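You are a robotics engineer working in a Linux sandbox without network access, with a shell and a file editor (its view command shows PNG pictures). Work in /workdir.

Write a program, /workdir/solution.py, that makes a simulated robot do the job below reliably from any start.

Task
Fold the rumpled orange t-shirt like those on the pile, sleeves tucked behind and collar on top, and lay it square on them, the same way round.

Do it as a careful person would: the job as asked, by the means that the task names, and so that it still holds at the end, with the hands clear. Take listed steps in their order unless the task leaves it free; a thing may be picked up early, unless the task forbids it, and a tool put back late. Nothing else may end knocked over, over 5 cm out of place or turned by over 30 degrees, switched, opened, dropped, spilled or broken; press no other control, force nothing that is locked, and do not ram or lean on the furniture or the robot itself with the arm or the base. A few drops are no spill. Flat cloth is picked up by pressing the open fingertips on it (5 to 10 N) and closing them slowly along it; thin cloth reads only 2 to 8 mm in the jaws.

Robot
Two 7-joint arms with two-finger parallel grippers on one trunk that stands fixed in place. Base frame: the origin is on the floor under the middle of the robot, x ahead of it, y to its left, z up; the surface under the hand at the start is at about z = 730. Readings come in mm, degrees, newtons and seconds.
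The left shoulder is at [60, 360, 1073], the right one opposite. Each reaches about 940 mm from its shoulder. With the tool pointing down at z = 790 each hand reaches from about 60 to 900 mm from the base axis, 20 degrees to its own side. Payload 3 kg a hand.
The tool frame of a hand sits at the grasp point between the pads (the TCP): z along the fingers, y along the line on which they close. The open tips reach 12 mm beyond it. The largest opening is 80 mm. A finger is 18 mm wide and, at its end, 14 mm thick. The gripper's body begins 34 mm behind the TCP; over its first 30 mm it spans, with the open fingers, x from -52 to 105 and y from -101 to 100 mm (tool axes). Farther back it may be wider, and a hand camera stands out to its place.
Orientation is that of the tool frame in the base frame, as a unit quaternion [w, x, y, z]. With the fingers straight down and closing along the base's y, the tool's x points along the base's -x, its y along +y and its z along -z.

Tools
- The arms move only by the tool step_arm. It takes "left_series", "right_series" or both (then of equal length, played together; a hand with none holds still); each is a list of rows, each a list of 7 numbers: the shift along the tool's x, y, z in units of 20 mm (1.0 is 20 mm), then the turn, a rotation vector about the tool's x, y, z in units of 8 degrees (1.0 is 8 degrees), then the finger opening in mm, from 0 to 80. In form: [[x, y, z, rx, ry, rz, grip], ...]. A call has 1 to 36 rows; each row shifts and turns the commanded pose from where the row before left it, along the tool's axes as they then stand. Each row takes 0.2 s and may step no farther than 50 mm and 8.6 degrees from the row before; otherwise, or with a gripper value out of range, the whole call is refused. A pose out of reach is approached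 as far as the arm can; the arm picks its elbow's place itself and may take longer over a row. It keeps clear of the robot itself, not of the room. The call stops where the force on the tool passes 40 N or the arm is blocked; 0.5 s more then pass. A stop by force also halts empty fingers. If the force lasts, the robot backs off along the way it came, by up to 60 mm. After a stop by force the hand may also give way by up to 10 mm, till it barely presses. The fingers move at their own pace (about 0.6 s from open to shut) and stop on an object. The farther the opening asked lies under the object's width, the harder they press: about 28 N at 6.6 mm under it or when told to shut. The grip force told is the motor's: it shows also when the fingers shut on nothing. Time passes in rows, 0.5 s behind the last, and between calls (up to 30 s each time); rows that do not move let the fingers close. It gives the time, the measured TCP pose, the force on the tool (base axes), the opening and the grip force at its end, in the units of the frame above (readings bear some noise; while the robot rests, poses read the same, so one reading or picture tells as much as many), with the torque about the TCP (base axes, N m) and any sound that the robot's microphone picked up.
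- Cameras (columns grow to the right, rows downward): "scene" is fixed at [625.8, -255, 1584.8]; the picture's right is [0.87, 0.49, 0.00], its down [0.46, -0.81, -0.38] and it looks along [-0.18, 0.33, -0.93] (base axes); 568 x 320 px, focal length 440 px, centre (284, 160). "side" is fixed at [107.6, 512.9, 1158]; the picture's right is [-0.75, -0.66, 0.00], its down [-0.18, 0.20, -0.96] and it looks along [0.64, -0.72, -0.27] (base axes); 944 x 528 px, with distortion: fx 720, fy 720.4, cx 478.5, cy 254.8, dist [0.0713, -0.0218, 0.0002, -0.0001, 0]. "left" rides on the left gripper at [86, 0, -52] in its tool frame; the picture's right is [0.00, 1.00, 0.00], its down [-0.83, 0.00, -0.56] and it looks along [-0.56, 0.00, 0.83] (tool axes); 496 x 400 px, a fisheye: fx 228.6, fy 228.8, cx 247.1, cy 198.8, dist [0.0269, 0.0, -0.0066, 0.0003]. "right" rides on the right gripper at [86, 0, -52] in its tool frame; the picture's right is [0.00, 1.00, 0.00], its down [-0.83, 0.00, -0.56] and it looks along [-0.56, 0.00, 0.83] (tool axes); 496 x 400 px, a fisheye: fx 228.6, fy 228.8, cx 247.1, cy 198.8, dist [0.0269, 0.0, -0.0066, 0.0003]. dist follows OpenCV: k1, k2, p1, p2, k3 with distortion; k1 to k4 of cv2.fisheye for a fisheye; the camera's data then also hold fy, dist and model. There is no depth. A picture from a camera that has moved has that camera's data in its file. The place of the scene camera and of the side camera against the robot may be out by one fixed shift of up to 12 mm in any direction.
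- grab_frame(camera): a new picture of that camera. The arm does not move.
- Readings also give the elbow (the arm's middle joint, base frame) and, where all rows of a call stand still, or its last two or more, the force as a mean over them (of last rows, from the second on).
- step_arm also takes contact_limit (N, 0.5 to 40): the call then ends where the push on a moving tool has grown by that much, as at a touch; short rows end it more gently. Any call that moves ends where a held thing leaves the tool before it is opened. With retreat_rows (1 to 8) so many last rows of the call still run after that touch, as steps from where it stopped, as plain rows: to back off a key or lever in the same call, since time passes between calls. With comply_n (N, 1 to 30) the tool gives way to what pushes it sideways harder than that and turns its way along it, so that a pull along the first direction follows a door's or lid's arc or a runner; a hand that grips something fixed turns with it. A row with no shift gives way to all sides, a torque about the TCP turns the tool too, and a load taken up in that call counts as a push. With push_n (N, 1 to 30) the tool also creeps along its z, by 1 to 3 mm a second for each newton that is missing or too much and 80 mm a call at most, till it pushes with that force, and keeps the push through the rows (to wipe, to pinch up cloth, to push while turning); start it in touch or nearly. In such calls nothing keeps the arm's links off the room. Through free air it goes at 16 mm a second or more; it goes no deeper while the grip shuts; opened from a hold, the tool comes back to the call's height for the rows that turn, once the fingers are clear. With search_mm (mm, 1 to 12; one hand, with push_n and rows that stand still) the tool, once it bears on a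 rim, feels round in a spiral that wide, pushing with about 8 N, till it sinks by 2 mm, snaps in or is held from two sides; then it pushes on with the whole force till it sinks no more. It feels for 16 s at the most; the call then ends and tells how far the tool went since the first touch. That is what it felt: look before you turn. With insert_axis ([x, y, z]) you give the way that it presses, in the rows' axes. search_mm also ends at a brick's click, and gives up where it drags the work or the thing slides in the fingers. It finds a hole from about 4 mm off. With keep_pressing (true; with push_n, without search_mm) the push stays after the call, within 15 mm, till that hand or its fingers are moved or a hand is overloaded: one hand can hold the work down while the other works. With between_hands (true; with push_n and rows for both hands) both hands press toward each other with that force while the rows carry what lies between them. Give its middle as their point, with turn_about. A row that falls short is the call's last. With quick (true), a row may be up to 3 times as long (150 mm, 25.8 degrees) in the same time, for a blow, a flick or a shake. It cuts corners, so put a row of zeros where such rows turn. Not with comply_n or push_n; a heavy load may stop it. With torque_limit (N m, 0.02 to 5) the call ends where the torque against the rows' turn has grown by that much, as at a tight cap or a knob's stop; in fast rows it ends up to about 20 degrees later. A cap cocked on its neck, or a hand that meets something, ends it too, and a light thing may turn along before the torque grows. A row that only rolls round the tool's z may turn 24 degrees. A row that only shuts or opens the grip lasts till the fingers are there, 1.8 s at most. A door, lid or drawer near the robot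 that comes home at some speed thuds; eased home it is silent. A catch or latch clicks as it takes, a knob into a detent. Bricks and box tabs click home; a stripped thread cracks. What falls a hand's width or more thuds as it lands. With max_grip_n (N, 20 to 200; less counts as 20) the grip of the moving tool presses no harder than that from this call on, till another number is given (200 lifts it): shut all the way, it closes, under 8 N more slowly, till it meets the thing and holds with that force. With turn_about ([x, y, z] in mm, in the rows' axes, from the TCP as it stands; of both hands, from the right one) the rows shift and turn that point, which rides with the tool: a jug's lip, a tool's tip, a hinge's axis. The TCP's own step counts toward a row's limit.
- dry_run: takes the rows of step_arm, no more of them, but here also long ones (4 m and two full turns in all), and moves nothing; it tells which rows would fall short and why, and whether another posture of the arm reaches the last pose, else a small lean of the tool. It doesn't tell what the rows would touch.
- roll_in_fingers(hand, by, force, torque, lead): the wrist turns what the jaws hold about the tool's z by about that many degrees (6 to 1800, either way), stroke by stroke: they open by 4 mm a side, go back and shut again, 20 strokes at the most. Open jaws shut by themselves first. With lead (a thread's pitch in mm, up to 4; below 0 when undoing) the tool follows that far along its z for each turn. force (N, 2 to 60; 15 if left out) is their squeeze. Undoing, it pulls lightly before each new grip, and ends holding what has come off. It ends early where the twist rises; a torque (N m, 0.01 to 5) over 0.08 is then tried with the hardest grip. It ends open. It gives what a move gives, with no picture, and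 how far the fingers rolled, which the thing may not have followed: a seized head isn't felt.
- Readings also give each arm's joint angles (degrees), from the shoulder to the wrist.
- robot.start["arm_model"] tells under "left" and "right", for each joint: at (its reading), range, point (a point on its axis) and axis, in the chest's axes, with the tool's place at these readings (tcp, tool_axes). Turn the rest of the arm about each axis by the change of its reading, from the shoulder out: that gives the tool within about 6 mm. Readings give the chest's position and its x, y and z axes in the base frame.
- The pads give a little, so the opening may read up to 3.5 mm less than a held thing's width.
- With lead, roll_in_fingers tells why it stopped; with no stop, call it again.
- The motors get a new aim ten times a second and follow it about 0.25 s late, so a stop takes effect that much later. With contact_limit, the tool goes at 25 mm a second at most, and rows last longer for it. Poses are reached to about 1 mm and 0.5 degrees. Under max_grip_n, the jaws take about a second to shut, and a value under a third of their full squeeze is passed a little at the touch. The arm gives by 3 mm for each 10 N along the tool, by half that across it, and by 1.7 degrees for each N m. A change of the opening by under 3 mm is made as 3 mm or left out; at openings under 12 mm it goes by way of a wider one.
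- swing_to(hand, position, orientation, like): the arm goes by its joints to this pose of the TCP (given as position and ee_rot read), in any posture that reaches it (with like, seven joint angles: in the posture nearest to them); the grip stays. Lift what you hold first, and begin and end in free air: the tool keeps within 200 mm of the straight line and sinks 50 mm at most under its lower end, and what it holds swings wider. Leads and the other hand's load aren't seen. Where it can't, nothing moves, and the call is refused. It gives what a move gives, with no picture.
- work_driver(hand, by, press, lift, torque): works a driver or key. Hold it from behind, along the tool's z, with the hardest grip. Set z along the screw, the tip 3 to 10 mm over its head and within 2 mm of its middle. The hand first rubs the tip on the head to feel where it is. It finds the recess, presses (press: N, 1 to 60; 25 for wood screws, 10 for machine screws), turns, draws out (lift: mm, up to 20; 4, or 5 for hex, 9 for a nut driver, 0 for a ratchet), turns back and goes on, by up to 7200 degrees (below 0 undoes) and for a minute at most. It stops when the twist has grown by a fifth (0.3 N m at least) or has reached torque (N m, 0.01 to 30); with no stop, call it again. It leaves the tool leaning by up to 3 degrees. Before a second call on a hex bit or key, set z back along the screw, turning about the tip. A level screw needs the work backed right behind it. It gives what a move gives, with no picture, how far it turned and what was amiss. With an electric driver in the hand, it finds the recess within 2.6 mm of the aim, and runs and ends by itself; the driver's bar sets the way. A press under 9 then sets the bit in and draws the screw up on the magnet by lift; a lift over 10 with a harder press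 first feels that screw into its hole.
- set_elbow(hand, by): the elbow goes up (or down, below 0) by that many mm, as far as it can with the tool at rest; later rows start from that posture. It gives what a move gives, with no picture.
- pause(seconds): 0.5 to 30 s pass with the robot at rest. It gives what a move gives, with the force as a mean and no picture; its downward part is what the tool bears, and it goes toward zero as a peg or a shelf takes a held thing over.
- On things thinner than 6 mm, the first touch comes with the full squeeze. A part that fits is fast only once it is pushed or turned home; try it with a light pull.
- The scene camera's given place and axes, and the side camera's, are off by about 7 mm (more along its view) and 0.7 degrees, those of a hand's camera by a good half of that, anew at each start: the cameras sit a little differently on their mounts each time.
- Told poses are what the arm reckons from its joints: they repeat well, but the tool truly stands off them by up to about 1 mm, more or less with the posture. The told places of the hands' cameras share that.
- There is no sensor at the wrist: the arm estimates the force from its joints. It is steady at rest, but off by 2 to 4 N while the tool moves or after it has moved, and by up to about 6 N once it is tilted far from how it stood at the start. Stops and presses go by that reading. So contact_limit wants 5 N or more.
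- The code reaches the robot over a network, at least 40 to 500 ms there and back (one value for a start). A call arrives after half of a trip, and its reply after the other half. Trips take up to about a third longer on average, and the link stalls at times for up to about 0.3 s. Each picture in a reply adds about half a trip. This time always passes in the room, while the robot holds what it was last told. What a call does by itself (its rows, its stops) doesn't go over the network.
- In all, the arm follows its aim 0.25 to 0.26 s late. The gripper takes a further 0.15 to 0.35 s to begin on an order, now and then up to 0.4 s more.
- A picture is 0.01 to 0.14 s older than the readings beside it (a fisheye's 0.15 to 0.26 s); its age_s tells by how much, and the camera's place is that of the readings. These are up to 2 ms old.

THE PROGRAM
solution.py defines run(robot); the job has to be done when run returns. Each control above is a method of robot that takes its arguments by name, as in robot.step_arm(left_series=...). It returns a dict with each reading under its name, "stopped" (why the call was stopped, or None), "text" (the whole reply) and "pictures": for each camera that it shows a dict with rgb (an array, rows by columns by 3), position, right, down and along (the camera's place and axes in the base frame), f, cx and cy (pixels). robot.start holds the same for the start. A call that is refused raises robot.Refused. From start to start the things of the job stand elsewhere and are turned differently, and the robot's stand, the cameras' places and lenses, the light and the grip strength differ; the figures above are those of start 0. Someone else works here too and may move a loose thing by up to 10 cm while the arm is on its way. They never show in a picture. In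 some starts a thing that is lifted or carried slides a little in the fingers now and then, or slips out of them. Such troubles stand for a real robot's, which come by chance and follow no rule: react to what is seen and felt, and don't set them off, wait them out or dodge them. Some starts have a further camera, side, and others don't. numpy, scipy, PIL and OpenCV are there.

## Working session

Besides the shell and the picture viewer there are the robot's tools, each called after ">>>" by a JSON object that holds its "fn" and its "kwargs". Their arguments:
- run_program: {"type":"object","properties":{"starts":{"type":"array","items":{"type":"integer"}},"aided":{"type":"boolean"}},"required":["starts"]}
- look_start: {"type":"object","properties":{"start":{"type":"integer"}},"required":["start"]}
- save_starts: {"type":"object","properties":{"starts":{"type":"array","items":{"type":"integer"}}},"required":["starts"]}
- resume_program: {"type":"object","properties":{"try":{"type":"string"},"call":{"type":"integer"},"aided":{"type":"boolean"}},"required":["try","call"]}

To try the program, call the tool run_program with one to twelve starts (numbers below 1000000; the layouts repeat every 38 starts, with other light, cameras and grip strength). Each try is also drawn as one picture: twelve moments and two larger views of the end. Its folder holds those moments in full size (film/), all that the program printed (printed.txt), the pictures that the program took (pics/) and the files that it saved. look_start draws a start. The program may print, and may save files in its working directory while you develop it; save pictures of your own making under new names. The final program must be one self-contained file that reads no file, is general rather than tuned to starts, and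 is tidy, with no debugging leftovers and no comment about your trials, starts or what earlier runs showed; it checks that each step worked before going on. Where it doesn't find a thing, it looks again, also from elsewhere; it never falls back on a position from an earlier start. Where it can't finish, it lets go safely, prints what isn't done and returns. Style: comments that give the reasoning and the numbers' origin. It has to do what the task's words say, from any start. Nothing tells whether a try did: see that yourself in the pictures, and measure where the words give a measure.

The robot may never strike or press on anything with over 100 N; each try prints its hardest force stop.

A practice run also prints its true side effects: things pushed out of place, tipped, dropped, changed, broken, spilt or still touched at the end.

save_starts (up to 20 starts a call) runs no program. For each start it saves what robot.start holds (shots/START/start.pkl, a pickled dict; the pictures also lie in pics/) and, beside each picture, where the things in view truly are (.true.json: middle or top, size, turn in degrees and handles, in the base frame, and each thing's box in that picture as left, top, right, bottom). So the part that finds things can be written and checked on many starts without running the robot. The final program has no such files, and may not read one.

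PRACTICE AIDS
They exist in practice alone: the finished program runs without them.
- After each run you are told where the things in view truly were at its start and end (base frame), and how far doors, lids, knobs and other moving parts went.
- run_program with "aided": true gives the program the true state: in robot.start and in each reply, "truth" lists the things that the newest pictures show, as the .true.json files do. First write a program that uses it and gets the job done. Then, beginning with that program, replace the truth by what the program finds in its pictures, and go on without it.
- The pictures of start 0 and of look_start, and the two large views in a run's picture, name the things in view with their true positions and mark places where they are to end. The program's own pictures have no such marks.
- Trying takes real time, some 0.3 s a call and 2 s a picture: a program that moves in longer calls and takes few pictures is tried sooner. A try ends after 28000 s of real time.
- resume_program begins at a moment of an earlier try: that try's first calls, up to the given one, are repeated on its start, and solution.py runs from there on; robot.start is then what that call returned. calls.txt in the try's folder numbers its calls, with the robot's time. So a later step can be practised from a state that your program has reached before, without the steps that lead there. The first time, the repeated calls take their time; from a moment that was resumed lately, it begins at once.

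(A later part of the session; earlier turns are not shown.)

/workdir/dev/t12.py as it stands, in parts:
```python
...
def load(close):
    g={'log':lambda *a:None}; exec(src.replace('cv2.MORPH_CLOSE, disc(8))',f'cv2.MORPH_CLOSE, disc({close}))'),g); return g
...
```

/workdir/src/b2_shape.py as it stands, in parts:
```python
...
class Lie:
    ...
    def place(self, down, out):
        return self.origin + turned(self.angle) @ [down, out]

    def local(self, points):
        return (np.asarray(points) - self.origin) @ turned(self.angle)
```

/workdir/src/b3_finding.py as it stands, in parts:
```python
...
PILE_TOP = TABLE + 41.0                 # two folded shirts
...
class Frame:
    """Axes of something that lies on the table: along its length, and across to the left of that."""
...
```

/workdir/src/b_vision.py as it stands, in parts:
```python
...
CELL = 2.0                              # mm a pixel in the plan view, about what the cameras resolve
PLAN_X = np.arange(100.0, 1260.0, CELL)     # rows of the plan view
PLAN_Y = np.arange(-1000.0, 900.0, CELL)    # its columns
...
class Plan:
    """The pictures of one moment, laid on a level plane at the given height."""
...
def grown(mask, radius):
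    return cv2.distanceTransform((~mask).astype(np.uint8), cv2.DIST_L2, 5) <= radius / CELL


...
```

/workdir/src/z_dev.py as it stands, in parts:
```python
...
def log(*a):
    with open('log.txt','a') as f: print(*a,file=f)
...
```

View /workdir/view/mid.jpg

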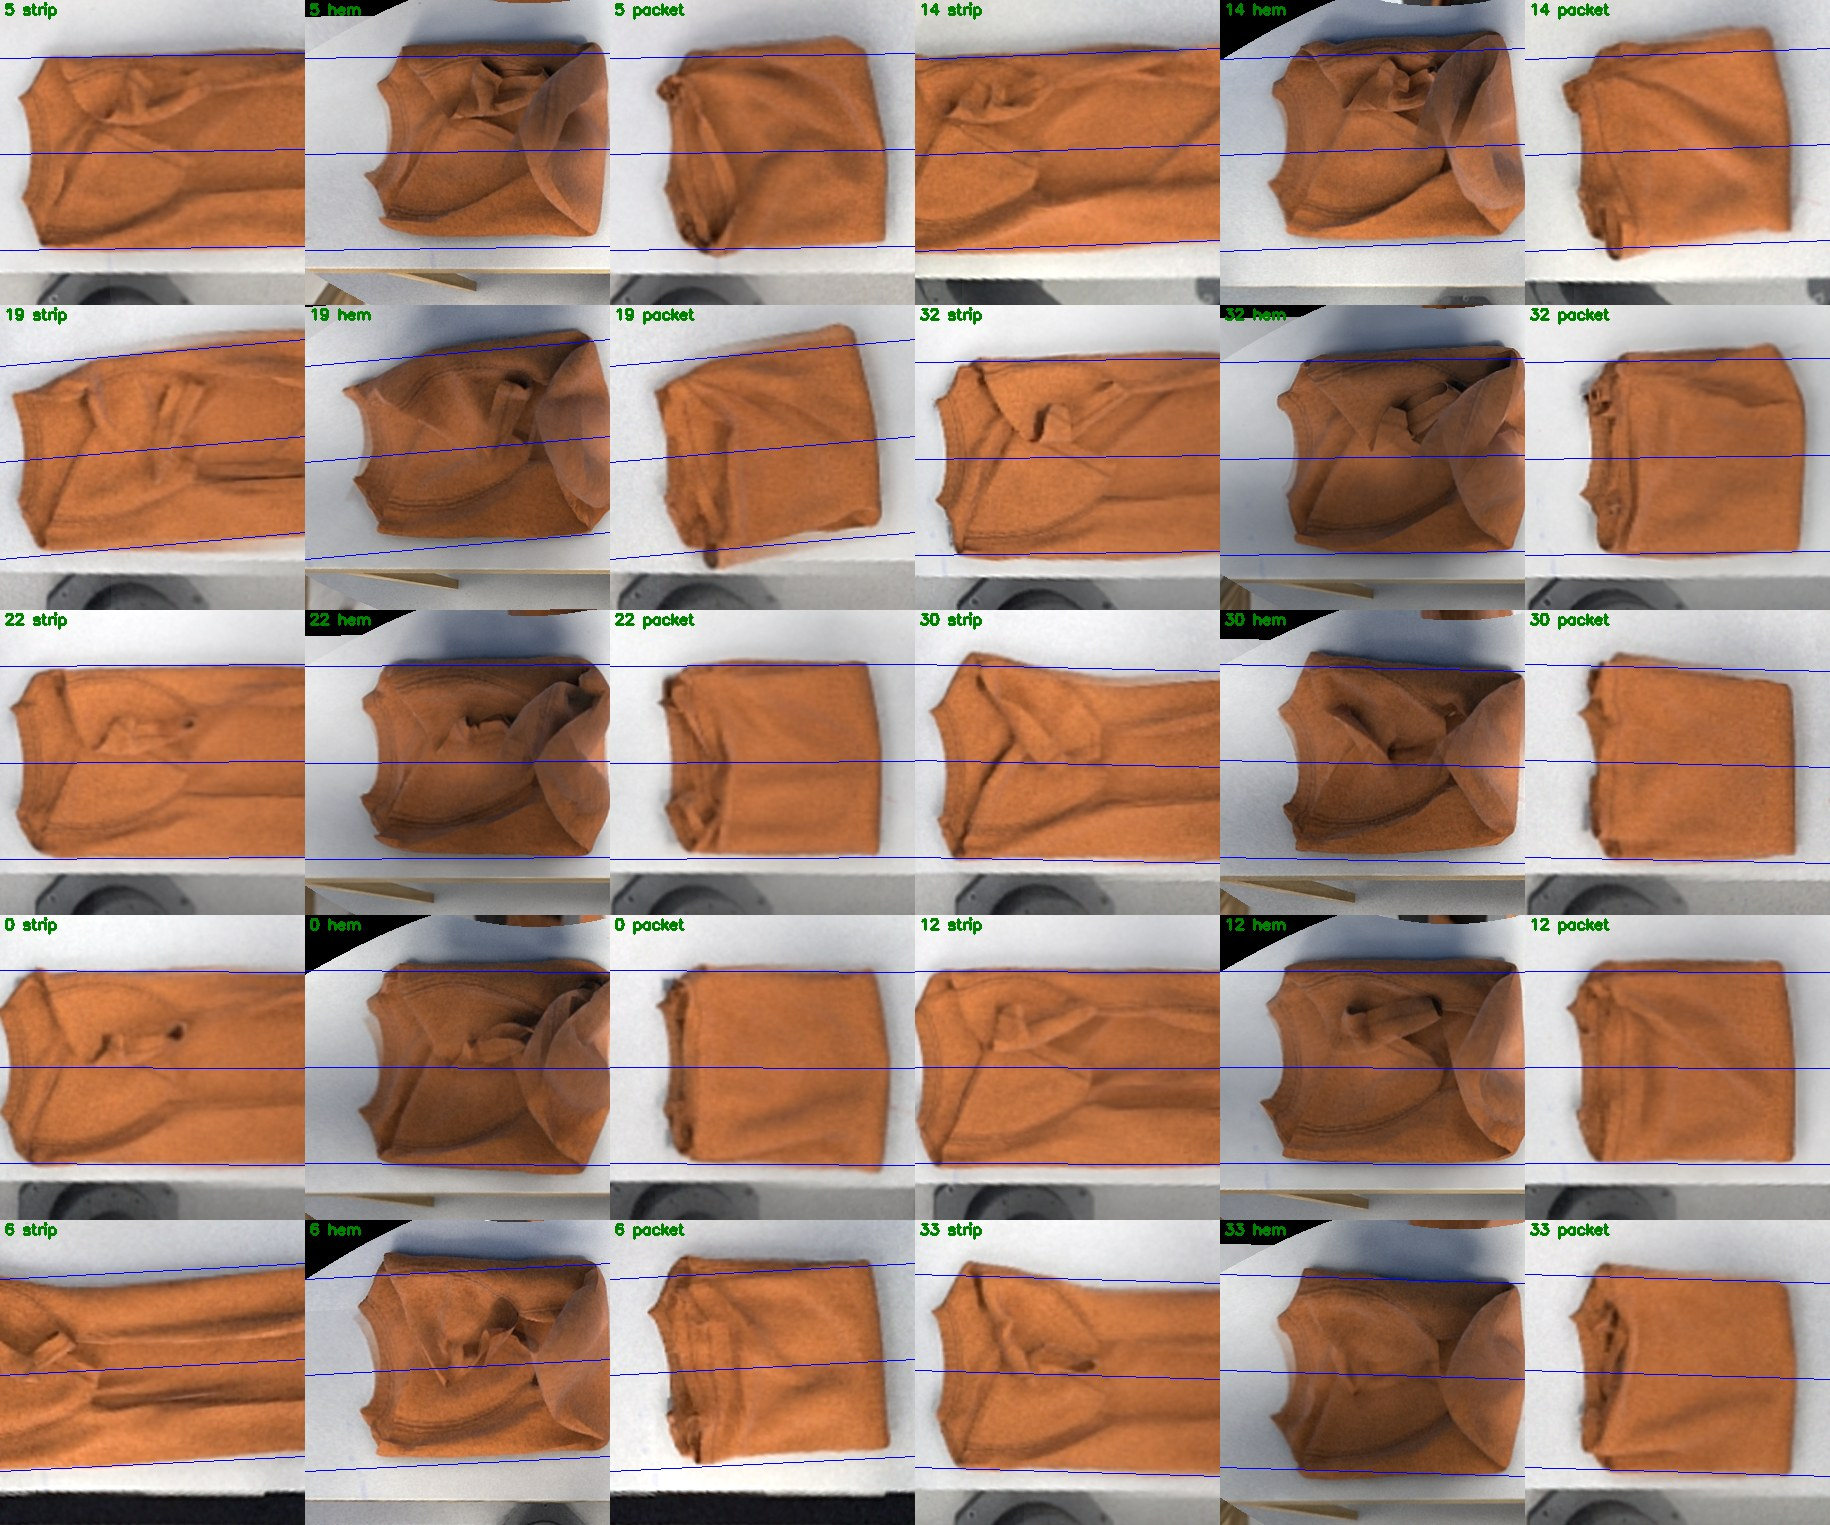

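View /workdir/view/a.jpg

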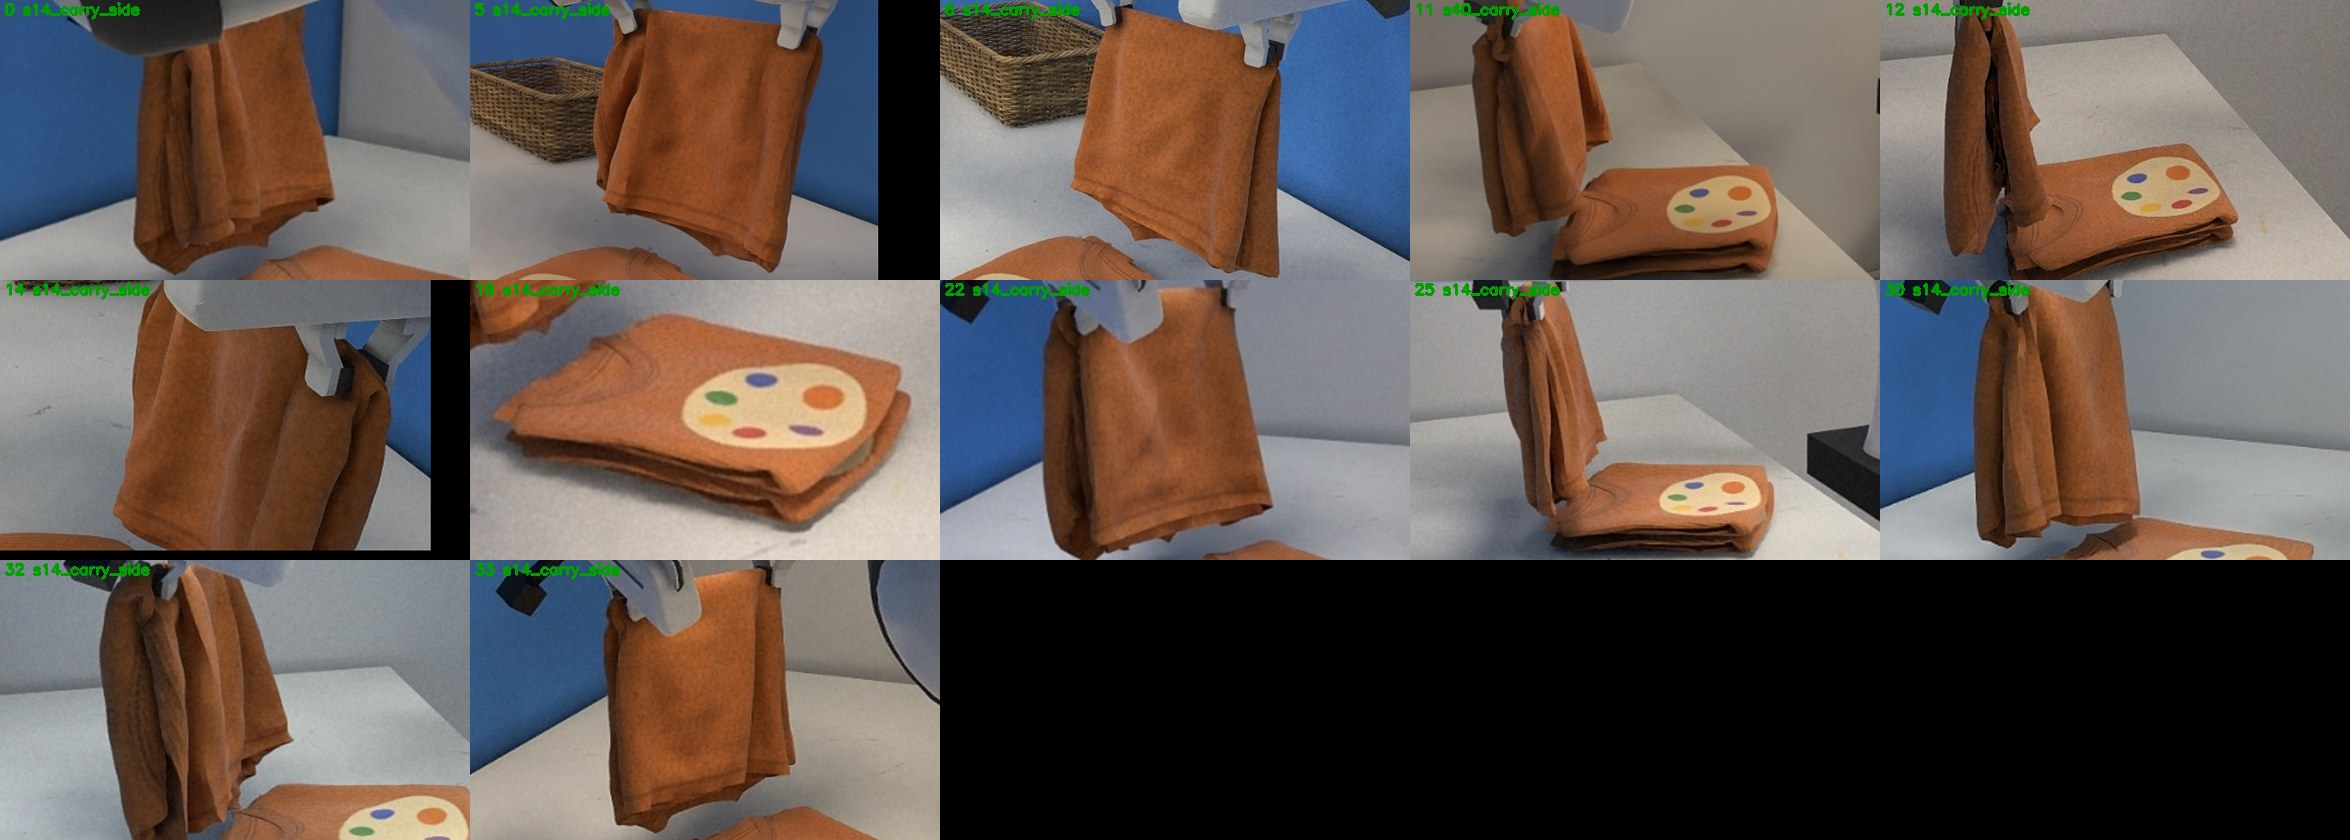

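```bash
cd /workdir; cat > dev/reg.py <<'EOF'
import sys,glob,re,numpy as np
def way(a): return np.array([np.cos(np.radians(a)),np.sin(np.radians(a))])
rows=[]
for d in sorted(glob.glob(f'/workdir/runs/{sys.argv[1]}_start*')):
    F=[];last=P=None;sk=None;pin=[];hsk=0;neck0=None; Pm=None
    for l in open(d+'/log.txt'):
        m=re.match(r'folded \[\s*([-\d.]+)\s+([-\d.]+)\s*\] ([\d.]+) length (\d+) widths (\[.*?\])',l)
        if m:
            n=np.array(eval(re.search(r'neck=(\S+)',last).group(1)),float)[:2]-[float(m[1]),float(m[2])]
            F.append((float(m[3]),int(m[4]),eval(m[5]),n@way(float(m[3])-90)))
        if l.startswith('half collar'): hsk=int(l.split()[-1])
        if l.startswith('variant carry'): m=re.search(r'carry (\d+) free (\d+) skew (-?\d+)',l); sk=m and int(m[3]); op=m and int(m[1]); rest=l.split()[-2:]
        if l.startswith('pinched'): pin.append(eval(l[8:]))
        if l.startswith('pile '): m=re.match(r'pile \[\s*([-\d.]+)\s+([-\d.]+)\s*\] ([-\d.]+)',l); Pm=[float(x) for x in m.groups()]
        if ' pic ' in l:
            if ' P[' in l: P=re.findall(r'P(\[[-\d,]+\])(-?\d+)',l)[0]
            if 'corners' in l: last=l
        if l.startswith('stack along') and sk is not None:
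            g=lambda k:np.array(eval(re.search(r'\b'+k+r'=(\S+)',last).group(1)),float)
            o=np.array(Pm[:2]); a=Pm[2]; f=lambda p:np.column_stack([(np.atleast_2d(p)[:,:2]-o)@way(a),(np.atleast_2d(p)[:,:2]-o)@way(a+90)])
            S=[x for x in F if x[1]>400][-1]; K=F[-1]; nk=f(g('neck'))[0]; hem=f(g('own_corners'))[:2].mean(0)
            err=K[0]-0.66*sk-S[0]
            print(d[14:].replace('start',''),f'op{op} {rest[0][0]}{rest[1]} Sw',S[2][2:5],'Kw',K[2][:2],f'dang {K[0]-S[0]:5.1f} sk {sk:3d} err {err:5.1f} hsk {hsk:3d} n0 {S[3]:3.0f} n1 {K[3]:3.0f} pin',[v for v in pin[-1].values()],f'pile {o.round()} {a:4.0f} neck {nk.round()} hem {hem.round()}')
            rows.append([nk[1],hem[1],nk[0],err,K[0]-S[0],sk,np.mean(S[2][2:5]),K[2][1],S[3],K[3],a,o[0],o[1]]); break
R=np.array(rows); names='neck hem along err dang sk Sw Kw n0 n1 pa px py'.split()
ok=abs(R[:,0])<70; R=R[ok]
for i in range(3): print(names[i],R[:,i].mean().round(1),R[:,i].std().round(1),{n:round(float(np.corrcoef(R[:,i],R[:,j])[0,1]),2) for j,n in enumerate(names) if j>2})
EOF
python3 dev/reg.py '02[1-7]'
```

```text
022_1 op44 b0 Sw [208, 199, 192] Kw [113, 202] dang   0.8 sk   2 err  -0.5 hsk   1 n0   7 n1   1 pin [2.7] pile [ 663. -279.]   28 neck [102. -55.] hem [12. 92.]
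022_2 op70 b1 Sw [199, 201, 197] Kw [198, 198] dang   2.3 sk   6 err  -1.7 hsk   0 n0  16 n1  20 pin [9.2, 4.6] pile [ 582. -202.]  -35 neck [117.   3.] hem [109.   2.]
022_26 op56 b0 Sw [208, 204, 199] Kw [201, 201] dang   3.3 sk   2 err   2.0 hsk   1 n0  16 n1  24 pin [9.2, 6.8] pile [ 486. -303.]    5 neck [126.  28.] hem [106.   6.]
022_28 op44 b1 Sw [201, 203, 201] Kw [207, 211] dang   2.0 sk   0 err   2.0 hsk   0 n0   4 n1   2 pin [7.3, 6.1] pile [ 482. -326.]   -0 neck [122.  -6.] hem [90.  6.]
022_35 op70 b1 Sw [204, 202, 198] Kw [213, 207] dang   2.9 sk   1 err   2.2 hsk   1 n0  20 n1  28 pin [8.4, 7.8] pile [ 609. -213.]  -21 neck [122.  19.] hem [ 93. -14.]
023_0 op66 b0 Sw [207, 211, 209] Kw [220, 215] dang  -3.1 sk  -3 err  -1.1 hsk   2 n0   8 n1   9 pin [11.2, 8.6] pile [ 602. -286.]    2 neck [101.  -2.] hem [49. 33.]
023_11 op66 b1 Sw [215, 217, 217] Kw [217, 214] dang  -4.8 sk  -1 err  -4.1 hsk  -3 n0   4 n1   4 pin [8.2, 7.7] pile [ 665. -112.]  -25 neck [113.   4.] hem [78.  3.]
023_13 op66 b0 Sw [213, 215, 213] Kw [223, 224] dang   3.5 sk  -2 err   4.8 hsk   0 n0   3 n1   8 pin [10.2, 9.6] pile [ 597. -386.]   21 neck [117.   4.] hem [83.  2.]
023_14 op66 b1 Sw [215, 218, 215] Kw [206, 217] dang   2.0 sk   0 err   2.0 hsk   0 n0   2 n1   4 pin [10.4, 8.6] pile [ 498. -377.]   -3 neck [114.  18.] hem [66. -5.]
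023_21 op52 b0 Sw [215, 215, 213] Kw [221, 219] dang  -0.4 sk  -2 err   0.9 hsk   1 n0   4 n1   3 pin [8.0, 4.6] pile [ 708. -226.]   20 neck [117.  -3.] hem [73. -0.]
023_22 op52 b1 Sw [206, 213, 213] Kw [221, 215] dang  -0.1 sk  -4 err   2.5 hsk  -4 n0   1 n1   4 pin [7.9, 5.0] pile [ 626. -179.]  -25 neck [108.  -2.] hem [70.  5.]
023_25 op52 b0 Sw [211, 213, 209] Kw [218, 218] dang   2.9 sk   4 err   0.3 hsk  -1 n0   0 n1   3 pin [8.1, 7.6] pile [ 462. -274.]  -29 neck [101.  -6.] hem [76. 11.]
023_28 op52 b1 Sw [213, 215, 213] Kw [211, 211] dang   0.4 sk   0 err   0.4 hsk  -1 n0  -4 n1  -5 pin [7.3, 7.3] pile [ 497. -305.]   -3 neck [116.  -2.] hem [63.  2.]
023_29 op52 b0 Sw [215, 217, 215] Kw [218, 216] dang   3.9 sk   2 err   2.6 hsk   0 n0   3 n1   8 pin [8.0, 6.9] pile [ 570. -321.]   -5 neck [114.  10.] hem [68.  7.]
023_3 op66 b1 Sw [213, 211, 211] Kw [213, 223] dang   0.3 sk  -2 err   1.6 hsk   0 n0   8 n1  10 pin [9.2, 8.0] pile [ 585. -420.]   18 neck [113.  16.] hem [79. -9.]
023_32 op52 b1 Sw [221, 221, 223] Kw [217, 217] dang   1.8 sk   0 err   1.8 hsk   8 n0  15 n1  20 pin [8.4, 7.5] pile [ 618. -189.]  -20 neck [116.  27.] hem [58.  5.]
026_0 op48 t1 Sw [221, 213, 209] Kw [208, 215] dang  -3.8 sk  -2 err  -2.5 hsk   6 n0   7 n1  10 pin [7.9, 5.3] pile [ 621. -302.]    1 neck [106.   6.] hem [46. 22.]
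026_11 op48 t1 Sw [215, 215, 215] Kw [221, 223] dang   0.7 sk   1 err   0.0 hsk   2 n0   9 n1   9 pin [7.3, 4.4] pile [ 666. -118.]  -29 neck [114.   1.] hem [77.  9.]
026_12 op48 t1 Sw [211, 215, 215] Kw [226, 219] dang   1.7 sk   3 err  -0.3 hsk   0 n0   8 n1   7 pin [8.4, 3.7] pile [ 601. -267.]   30 neck [113.   0.] hem [58. 22.]
026_14 op48 t4 Sw [213, 213, 212] Kw [214, 211] dang   2.6 sk   4 err  -0.0 hsk   3 n0   9 n1  11 pin [8.1, 4.5] pile [ 495. -421.]   -8 neck [118.   8.] hem [57.  1.]
026_25 op48 t4 Sw [205, 213, 215] Kw [222, 230] dang   7.7 sk  11 err   0.4 hsk   1 n0  -1 n1   4 pin [8.7, 7.0] pile [ 503. -291.]  -26 neck [101.  14.] hem [62. 20.]
026_30 op48 t4 Sw [211, 207, 207] Kw [213, 223] dang  -1.0 sk  -9 err   4.9 hsk   0 n0   8 n1  -0 pin [6.3, 6.6] pile [ 655. -241.]   -2 neck [92. -2.] hem [67. 29.]
026_32 op48 t1 Sw [221, 219, 217] Kw [232, 229] dang   1.6 sk  -2 err   2.9 hsk   1 n0   9 n1  12 pin [8.1, 8.1] pile [ 624. -194.]  -22 neck [114.  16.] hem [77.  5.]
026_33 op48 t1 Sw [209, 217, 216] Kw [214, 222] dang   4.2 sk  -2 err   5.5 hsk  -2 n0   3 n1   9 pin [8.8, 6.2] pile [ 615. -190.]  -26 neck [110.   9.] hem [75.  2.]
026_5 op48 t4 Sw [211, 211, 213] Kw [221, 227] dang  -1.9 sk  -2 err  -0.6 hsk   2 n0   2 n1  -3 pin [8.5, 7.5] pile [ 616. -306.]    5 neck [98.  7.] hem [64. 15.]
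026_6 op48 t4 Sw [209, 217, 217] Kw [225, 223] dang   0.4 sk  -5 err   3.7 hsk  -1 n0  -1 n1  11 pin [9.3, 8.4] pile [ 466. -373.]    9 neck [113.  13.] hem [ 56. -11.]
027_0 op48 b0 Sw [205, 211, 209] Kw [216, 213] dang  -2.4 sk  -6 err   1.6 hsk  -2 n0   5 n1   7 pin [7.6, 5.0] pile [ 616. -302.]    2 neck [115.  -4.] hem [64. 22.]
027_11 op48 b1 Sw [217, 219, 215] Kw [223, 225] dang   2.6 sk  10 err  -4.0 hsk   2 n0  16 n1  28 pin [7.8, 6.1] pile [ 654. -145.]  -23 neck [121.  16.] hem [61. 14.]
027_12 op40 b1 Sw [213, 215, 215] Kw [215, 215] dang  -0.6 sk  -6 err   3.4 hsk   1 n0   6 n1   6 pin [5.3, 4.4] pile [ 570. -298.]    3 neck [117.  -4.] hem [62.  4.]
027_14 op48 b1 Sw [214, 219, 215] Kw [220, 218] dang   5.8 sk   2 err   4.5 hsk   4 n0   9 n1  23 pin [9.7, 8.3] pile [ 495. -417.]   -1 neck [110.  28.] hem [ 74. -11.]
027_19 op40 b0 Sw [224, 222, 216] Kw [220, 213] dang   9.1 sk   8 err   3.8 hsk   6 n0  20 n1  36 pin [7.8, 6.5] pile [ 716. -214.]   11 neck [112.  34.] hem [ 68. -16.]
027_22 op40 b1 Sw [205, 209, 207] Kw [207, 207] dang  -0.7 sk  -7 err   3.9 hsk   1 n0  10 n1   9 pin [7.6, 6.5] pile [ 623. -175.]  -25 neck [109.  11.] hem [71.  1.]
027_25 op48 b1 Sw [224, 219, 214] Kw [211, 217] dang  -2.4 sk  -5 err   0.9 hsk   3 n0   8 n1  -6 pin [9.0, 7.0] pile [ 462. -273.]  -22 neck [100.   1.] hem [84. 13.]
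027_30 op40 b0 Sw [197, 193, 189] Kw [190, 196] dang  -3.4 sk  -8 err   1.9 hsk  -4 n0   0 n1  -4 pin [1.7] pile [ 647. -239.]   -2 neck [107.   8.] hem [81. 21.]
027_32 op48 b0 Sw [213, 221, 221] Kw [213, 223] dang   0.4 sk  -3 err   2.4 hsk  -1 n0   9 n1  12 pin [8.4, 6.7] pile [ 617. -192.]  -19 neck [119.  12.] hem [ 87. -12.]
027_33 op40 b1 Sw [199, 199, 195] Kw [207, 211] dang  -1.2 sk  -5 err   2.1 hsk  -3 n0   9 n1   1 pin [7.7, 5.6] pile [ 609. -178.]  -28 neck [112.  -1.] hem [66. 10.]
027_5 op40 b0 Sw [211, 215, 215] Kw [193, 225] dang  -0.6 sk  -9 err   5.3 hsk   3 n0   9 n1  11 pin [9.2, 6.8] pile [ 615. -302.]   12 neck [101.  31.] hem [71.  1.]
027_6 op48 b1 Sw [195, 193, 196] Kw [203, 205] dang  -1.3 sk  -7 err   3.3 hsk  -1 n0   1 n1  -2 pin [8.2, 4.6] pile [ 468. -374.]    9 neck [110. -15.] hem [52. -8.]
neck 6.4 15.2 {'err': 0.27, 'dang': 0.38, 'sk': 0.16, 'Sw': 0.43, 'Kw': 0.28, 'n0': 0.39, 'n1': 0.61, 'pa': -0.19, 'px': -0.03, 'py': -0.01}
hem 7.8 18.1 {'err': -0.35, 'dang': -0.26, 'sk': 0.02, 'Sw': -0.29, 'Kw': -0.17, 'n0': -0.12, 'n1': -0.35, 'pa': 0.22, 'px': 0.22, 'py': 0.08}
along 111.3 7.5 {'err': -0.06, 'dang': 0.26, 'sk': 0.28, 'Sw': 0.03, 'Kw': -0.23, 'n0': 0.32, 'n1': 0.46, 'pa': -0.04, 'px': -0.07, 'py': 0.03}
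```

```bash
cd /workdir; cat > dev/pilepics.py <<'EOF'
"collect (camera, true pile pose, kind) from the aided runs"
import glob,re,json,pickle,cv2,numpy as np,os
def cam(f):
    j=json.load(open(f[:-4]+'.json')); j=j.get('camera',j) if isinstance(j.get('camera'),dict) else j
    c={k:np.array(v) if isinstance(v,list) else v for k,v in j.items()}; c['rgb']=np.ascontiguousarray(cv2.imread(f)[:,:,::-1]); return c
def collect(pat='02[0-9]'):
    out=[]
    for d in sorted(glob.glob(f'/workdir/runs/{pat}_start*')):
        n=0;P=None;first=None
        for l in open(d+'/log.txt'):
            m=re.match(r'#(\d+) ',l)
            if m: n=int(m[1])
            if ' pic ' in l and ' P[' in l:
                p=re.findall(r'P(\[[-\d,]+\])(-?\d+)',l); P=[*eval(p[0][0]),float(p[0][1])]; first=first or P
            if l.startswith('pile ') and P:
                fs=[f for k in (n,n+1) for f in glob.glob(f'{d}/pics/{k:03d}_right.png')]
                if fs: out.append((fs[-1],P,'close'))
        fs=[f for f in sorted(glob.glob(d+'/pics/*_right.png')) if '/000_' not in f][:2]
        if first and d[14:17] in('020','021','022','023'): out+=[(f,first,'far%d'%k) for k,f in enumerate(fs)]
    return out
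EOF
cat > dev/t13.py <<'EOF'
import sys,numpy as np,cv2,pickle
sys.path.insert(0,'/workdir/dev')
from pilepics import *
log=lambda *a:None
exec(''.join(open(f'/workdir/src/{f}.py').read() for f in ('a_motion','b_vision','b2_shape','b3_finding')))
S=collect(); print(len(S),{k:sum(s[2]==k for s in S) for k in('close','far0','far1')})
crops=[]
for f,P,k in S:
    plan=Plan([cam(f)],PILE_TOP-10); c=Frame(P[:2],P[2]).place(-57,4); i,j=int((c[0]-PLAN_X[0])/2),int((c[1]-PLAN_Y[0])/2)
    sl=np.s_[i-60:i+60,j-60:j+60]
    crops.append((f,P,k,(PLAN_X[i-60],PLAN_Y[j-60]),plan.colour[sl].copy(),plan.red[sl].copy(),plan.yellow[sl].copy(),plan.light[sl].copy(),plan.cream[sl].copy()))
pickle.dump(crops,open('/tmp/crops.pkl','wb'))
ims=[np.clip(c[4]*200,0,255).astype(np.uint8)[::-1,::-1,::-1] for c in crops[::2]][:128]
while len(ims)%16: ims.append(ims[0]*0)
cv2.imwrite('/workdir/view/a.jpg',np.vstack([np.hstack(ims[i:i+16]) for i in range(0,len(ims),16)]))
EOF
time python3 dev/t13.py
```

```text
207 {'close': 117, 'far0': 45, 'far1': 45}Traceback (most recent call last):
  File "/workdir/dev/t13.py", line 15, in <module>
    cv2.imwrite('/workdir/view/a.jpg',np.vstack([np.hstack(ims[i:i+16]) for i in range(0,len(ims),16)]))
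                                                 ~~~~~~~~~^^^^^^^^^^^^^
    return _nx.concatenate(arrs, 1, dtype=dtype, casting=casting)
           ~~~~~~~~~~~~~~~^^^^^^^^^^^^^^^^^^^^^^^^^^^^^^^^^^^^^^^
ValueError: all the input array dimensions except for the concatenation axis must match exactly, but along dimension 0, the array at index 0 has size 120 and the array at index 11 has size 0

real	0m20.267s
user	0m19.963s
sys	0m0.910s
```

View /workdir/view/a.jpg

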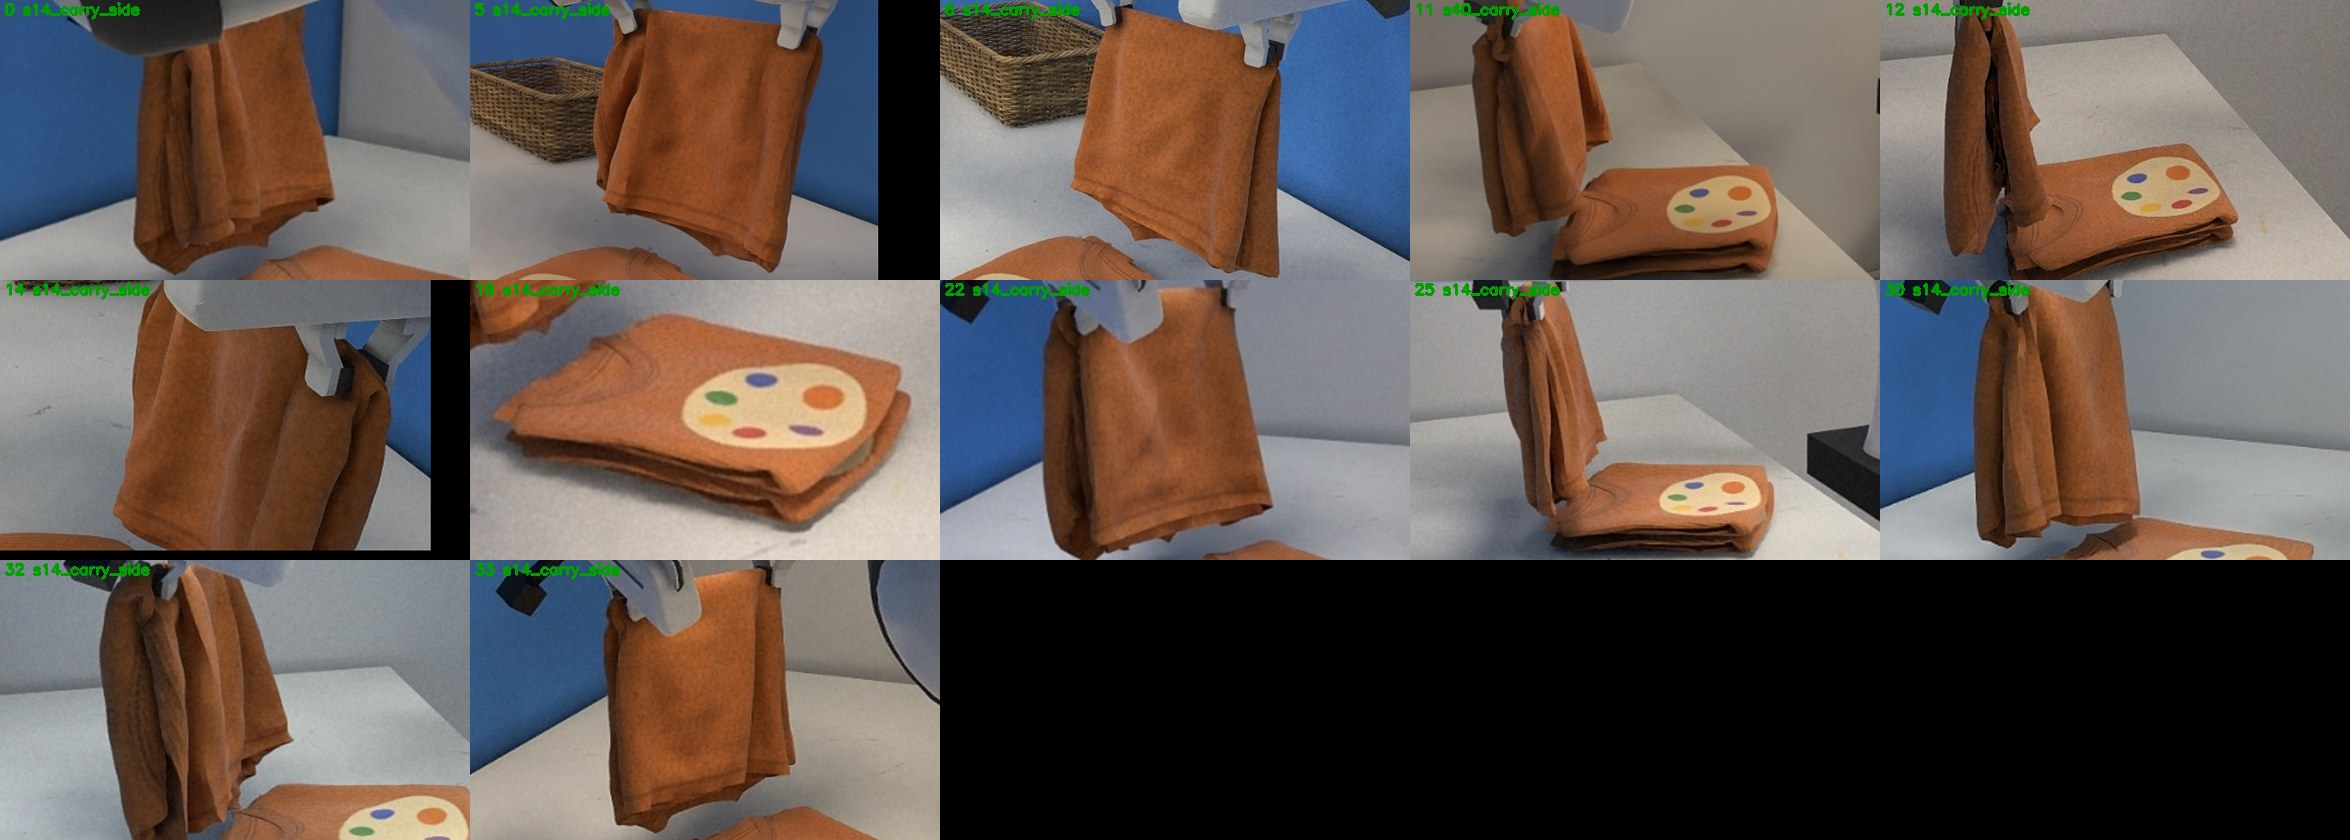

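```bash
cd /workdir; python3 - <<'EOF'
import pickle,numpy as np,cv2
crops=[c for c in pickle.load(open('/tmp/crops.pkl','rb')) if c[4].shape[:2]==(120,120)]
print(len(crops)); pickle.dump(crops,open('/tmp/crops.pkl','wb'))
ims=[np.clip(c[4]*200,0,255).astype(np.uint8)[::-1,::-1,::-1] for c in crops[::2]][:96]
while len(ims)%16: ims.append(ims[0]*0)
cv2.imwrite('/workdir/view/a.jpg',np.vstack([np.hstack(ims[i:i+16]) for i in range(0,len(ims),16)]))
way=lambda a:np.array([np.cos(np.radians(a)),np.sin(np.radians(a))])
D=dict(green=(36,-2),blue=(22,-37),yellow=(25,35),red=(-5,49),purple=(-28,20),hole=(-25,-33),cream=(0,0),cloth=(70,0))
for kind in('close','far0','far1'):
  print(kind)
  for n,d in D.items():
    v=[]
    for f,P,k,o,col,red,yel,li,cr in crops:
        if k!=kind: continue
        p=np.array(P[:2])+(d[0]-57)*way(P[2])+(d[1]+4)*way(P[2]+90); i,j=np.round((p-o)/2).astype(int); v.append((red[i,j],yel[i,j],li[i,j]))
    print('  ',n,np.percentile(v,[15,50,85],axis=0).T.round(2).tolist())
EOF
```

```text
205
close
   green [[-0.26, 0.08, 0.5], [0.0, 0.25, 0.53], [0.41, 0.67, 0.97]]
   blue [[-0.06, 0.1, 0.5], [-0.33, 0.24, 0.55], [0.43, 0.68, 0.95]]
   yellow [[0.0, 0.14, 0.48], [0.0, 0.25, 0.72], [0.5, 0.74, 1.01]]
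   red [[0.0, 0.2, 0.75], [0.01, 0.14, 0.36], [0.46, 0.73, 1.0]]
   purple [[0.0, 0.08, 0.47], [-0.54, 0.01, 0.25], [0.47, 0.85, 1.0]]
   hole [[0.0, 0.01, 0.53], [0.0, 0.02, 0.64], [0.54, 0.82, 0.99]]
   cream [[0.0, 0.1, 0.41], [0.0, 0.24, 0.49], [0.53, 0.78, 1.0]]
   cloth [[0.0, 0.36, 0.51], [0.0, 0.38, 0.55], [0.41, 0.56, 0.99]]
far0
   green [[-0.59, -0.46, -0.27], [0.43, 0.54, 0.55], [0.46, 0.52, 0.63]]
   blue [[-0.22, -0.13, -0.05], [-0.63, -0.55, -0.28], [0.52, 0.58, 0.72]]
   yellow [[0.17, 0.19, 0.21], [0.76, 0.97, 1.26], [0.73, 0.83, 0.91]]
   red [[0.5, 0.82, 1.06], [0.12, 0.2, 0.23], [0.49, 0.56, 0.69]]
   purple [[0.31, 0.42, 0.48], [-0.7, -0.58, -0.32], [0.47, 0.55, 0.65]]
   hole [[0.5, 0.57, 0.59], [0.62, 0.72, 0.77], [0.6, 0.67, 0.72]]
   cream [[0.09, 0.1, 0.1], [0.23, 0.24, 0.26], [0.89, 0.99, 1.06]]
   cloth [[0.48, 0.5, 0.52], [0.53, 0.55, 0.57], [0.54, 0.6, 0.65]]
far1
   green [[-0.52, -0.24, 0.0], [0.11, 0.43, 0.54], [0.49, 0.63, 1.0]]
   blue [[-0.21, -0.03, 0.03], [-0.62, -0.3, 0.01], [0.56, 0.66, 1.0]]
   yellow [[0.07, 0.18, 0.2], [0.28, 0.8, 1.1], [0.76, 0.84, 0.96]]
   red [[0.1, 0.67, 1.01], [0.13, 0.2, 0.24], [0.52, 0.6, 0.96]]
   purple [[0.08, 0.43, 0.48], [-0.7, -0.62, -0.02], [0.51, 0.56, 0.95]]
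   hole [[0.0, 0.53, 0.58], [0.0, 0.67, 0.75], [0.62, 0.68, 1.0]]
   cream [[0.02, 0.09, 0.1], [0.11, 0.24, 0.26], [0.92, 0.97, 1.01]]
   cloth [[0.03, 0.48, 0.52], [0.13, 0.53, 0.58], [0.55, 0.61, 1.0]]
```

View /workdir/view/a.jpg

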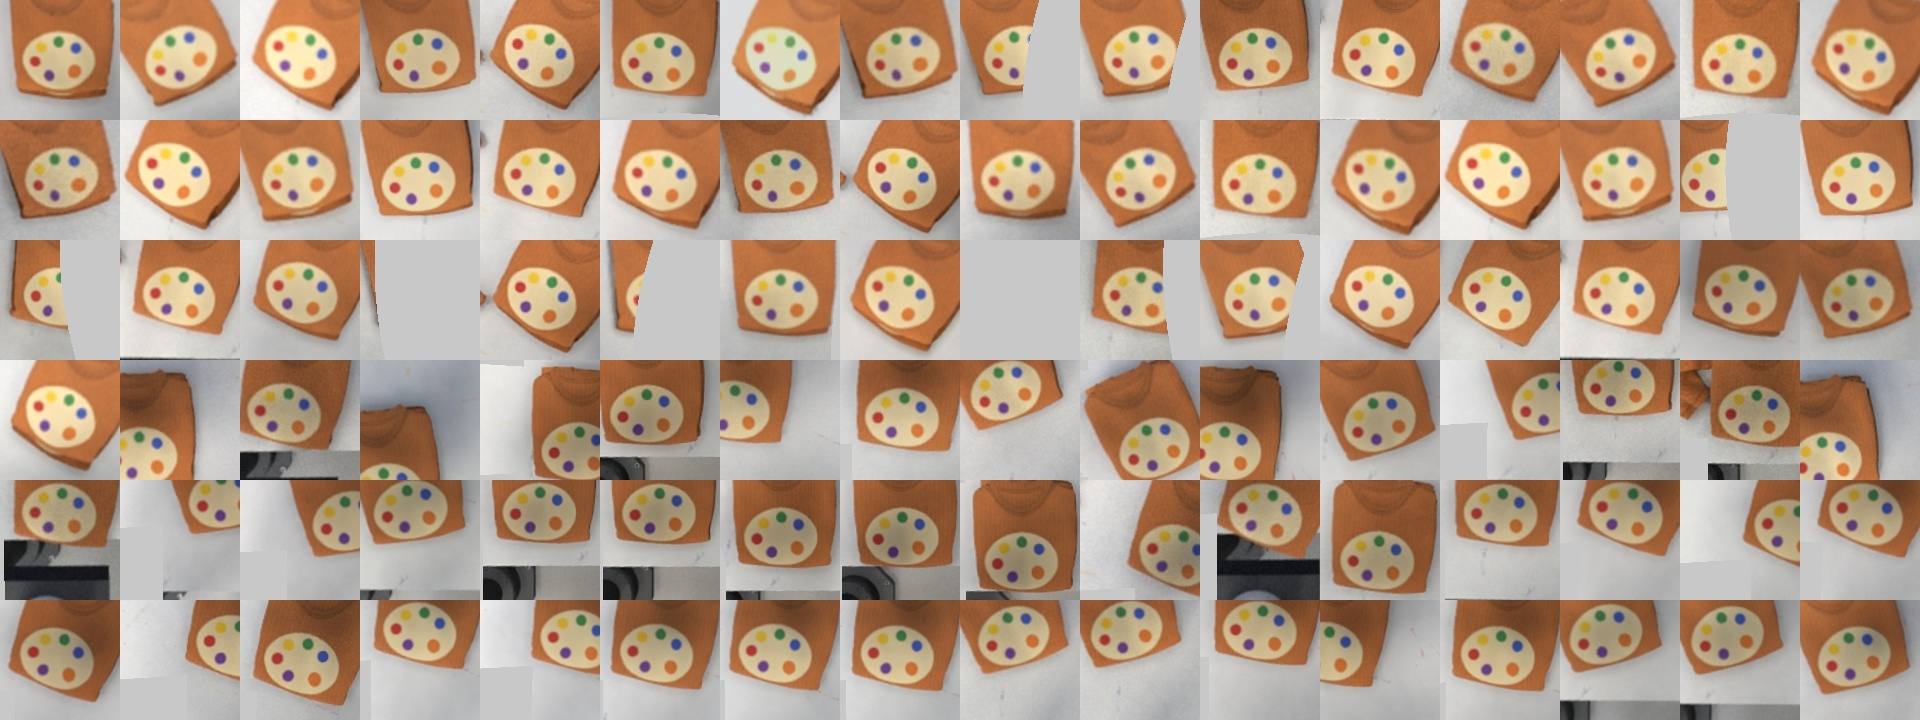

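```bash
cd /workdir; grep -n -B3 "^pile " runs/027_start14/log.txt runs/027_start5/log.txt | cut -c1-330; ls runs/027_start5/pics | grep png | tr '\n' ' '; grep -c . runs/027_start5/calls.txt; grep -n dry runs/027_start5/calls.txt | head -3;  grep -c "^#.* dry" runs/027_start5/log.txt
```

```text
runs/027_start14/log.txt-112-#94 [1331s t=197.9] step 6  | l [430,560,1130] F[1,0,1] w79.9 q[-1,-27,-24,135,-11,71,-109] 
runs/027_start14/log.txt-113-#95 [1334s t=200.2] step 9  | r [490,-441,1069] F[2,3,2] w79.9 q[5,-19,-9,141,-26,60,-80] 
runs/027_start14/log.txt-114-#96 pic right corners=[[525,38,756],[470,267,738],[281,218,750],[305,12,748]] top_z=777 own_corners=[[451,262,742],[319,222,752],[447,161,739],[491,134,748]] lies_open=0.29 neck=[412,243,732] P[490,-420]-8 P[486,-435]-11
runs/027_start14/log.txt:115:pile [ 495. -417.] -1.1
--
runs/027_start5/log.txt-111-#93 [1424s t=202.9] step 4  | l [431,560,1130] F[1,0,0] w80.0 q[-10,-26,-16,135,-7,69,-112] 
runs/027_start5/log.txt-112-#94 [1428s t=206.2] step 13  | r [633,-521,1071] F[0,0,2] w80.0 q[-2,6,-9,113,-22,59,-90] 
runs/027_start5/log.txt-113-#95 pic right corners=[[647,112,755],[618,337,743],[436,311,738],[434,95,742]] top_z=779 own_corners=[[596,332,743],[468,316,749],[574,250,739],[631,225,744]] lies_open=0.29 neck=[552,323,732] P[625,-501]5 P[628,-506]2
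runs/027_start5/log.txt:114:pile [ 630. -497.] 4.7
--
runs/027_start5/log.txt-123-#101 [1450s t=220.3] step 5  | r [627,-457,929] F[-1,-1,2] w80.0 q[-1,15,-9,121,4,43,-104] 
runs/027_start5/log.txt-124-#102 [1452s t=222.0] step 5  | r [615,-338,1070] F[1,0,0] w80.0 q[13,3,-4,115,-22,66,-72] 
runs/027_start5/log.txt-125-#103 pic right corners=[[647,112,755],[618,337,743],[436,311,738],[434,95,742]] top_z=779 own_corners=[[596,332,743],[468,316,749],[574,250,739],[631,225,744]] lies_open=0.29 neck=[552,323,732] P[614,-310]5 P[617,-314]3
runs/027_start5/log.txt:126:pile [ 615. -302.] 12.2
000_left.png 000_right.png 000_scene.png 000_side.png 002_left.png 003_right.png 006_left.png 007_right.png 017_right.png 029_left.png 041_left.png 042_right.png 057_left.png 058_right.png 074_left.png 075_right.png 093_left.png 094_right.png 095_side.png 107_left.png 108_right.png 115_left.png 116_right.png 117_side.png 121_right.png 130_right.png 132_left.png 133_right.png 134_side.png 146_side.png 147_scene.png 155_right.png 156_side.png 162_left.png 163_right.png 166_left.png 167_right.png 187_right.png 195_right.png 204_right.png 213_right.png 221_right.png 230_right.png 239_right.png 247_right.png 210
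33:33 80.1 s dry_run
45:45 109.8 s dry_run
58:58 144.7 s dry_run
13
```

```bash
cd /workdir; python3 - <<'EOF'
import re
s=open('dev/pilepics.py').read()
a=s.index("        n=0;P=None"); b=s.index("        fs=[f for f in sorted")
s=s[:a]+'''        P=None;first=None;hand=None;fresh=False
        R=[(f,np.array(json.load(open(f[:-4]+'.json'))['position'])) for f in sorted(glob.glob(d+'/pics/*_right.png'))]; at=0
        for l in open(d+'/log.txt'):
            m=re.search(r'\\| r (\\[[-\\d,]+\\])',l)
            if m: hand=np.array(eval(m[1])); fresh=False
            if ' pic ' in l and ' P[' in l:
                p=re.findall(r'P(\\[[-\\d,]+\\])(-?\\d+)',l); P=[*eval(p[0][0]),float(p[0][1])]; first=first or P; fresh=True
            if l.startswith('pile ') and P:
                k=[i for i in range(at,len(R)) if np.linalg.norm(R[i][1]-hand-[0,-63,78])<5]
                if k:
                    at=k[0]+1
                    if fresh: out.append((R[k[0]][0],P,'close'))
'''+s[b:]
open('dev/pilepics.py','w').write(s)
EOF
cat > dev/t14.py <<'EOF'
import sys,numpy as np,cv2,pickle
sys.path.insert(0,'/workdir/dev')
from pilepics import *
log=lambda *a:None
exec(''.join(open(f'/workdir/src/{f}.py').read() for f in ('a_motion','b_vision','b2_shape','b3_finding')))
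S=collect(); print(len(S),{k:sum(s[2]==k for s in S) for k in('close','far0','far1')})
def dots(plan):
    r,y=plan.red,plan.yellow
    inside=grown(plan.cream,14)
    M=[(r<-0.2)&(y>0.3),(y<-0.25)&(r<0.1),(r>0.72)&(y<0.36),(y<-0.25)&(r>0.25)]
    out=[]
    for m in M:
        n,_,st,c=cv2.connectedComponentsWithStats((m&inside).astype(np.uint8))
        out.append([(np.array([PLAN_X[0],PLAN_Y[0]])+CELL*c[i,::-1],st[i,4]) for i in range(1,n)])
    return out
res={}
for f,P,k in S:
    plan=Plan([cam(f)],PILE_TOP-10); fr=Frame(P[:2],P[2])
    D=dots(plan); row=[]
    for ds,w in zip(D,[(36,-2),(22,-37),(-5,49),(-28,20)]):
        w=np.array(w)+[-57,4]; c=[(np.linalg.norm(fr.local(p)-w),*fr.local(p),a) for p,a in ds]; c=min(c) if c else (99,)
        row.append(c[1:] if c[0]<25 else [np.nan]*3)
    res.setdefault(k,[]).append(row)
for k,v in res.items():
    v=np.array(v); print(k,'missing',np.isnan(v[:,:,0]).sum(0),'of',len(v)); print(np.nanmedian(v,0).round(1).tolist(),np.nanstd(v,0).round(1).tolist(),np.nanmin(v[:,:,2],0))
EOF
python3 dev/t14.py
```

```text
609 {'close': 519, 'far0': 45, 'far1': 45}
far0 missing [0 0 0 1] of 45
[[-17.3, 2.7, 61.0], [-30.6, -31.8, 57.0], [-57.4, 51.2, 41.0], [-86.0, 22.8, 53.5]] [[3.9, 3.7, 10.9], [4.1, 4.1, 11.8], [4.4, 4.4, 10.2], [4.1, 3.9, 7.4]] [ 2.  3.  7. 44.]
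far1 missing [7 7 6 6] of 45
[[-14.4, 3.6, 65.0], [-28.1, -31.2, 62.0], [-54.9, 52.0, 45.0], [-83.2, 23.4, 56.0]] [[4.0, 3.4, 4.7], [4.3, 4.0, 8.3], [4.2, 4.0, 6.1], [4.1, 3.8, 8.8]] [58. 25. 39. 19.]
close missing [0 0 0 0] of 519
[[-14.3, 3.6, 72.0], [-29.1, -30.8, 74.0], [-57.1, 52.9, 58.0], [-83.9, 23.5, 68.0]] [[3.1, 3.3, 3.7], [3.1, 3.4, 6.0], [3.2, 3.3, 3.9], [3.2, 3.3, 3.8]] [58.  2. 44. 45.]
```

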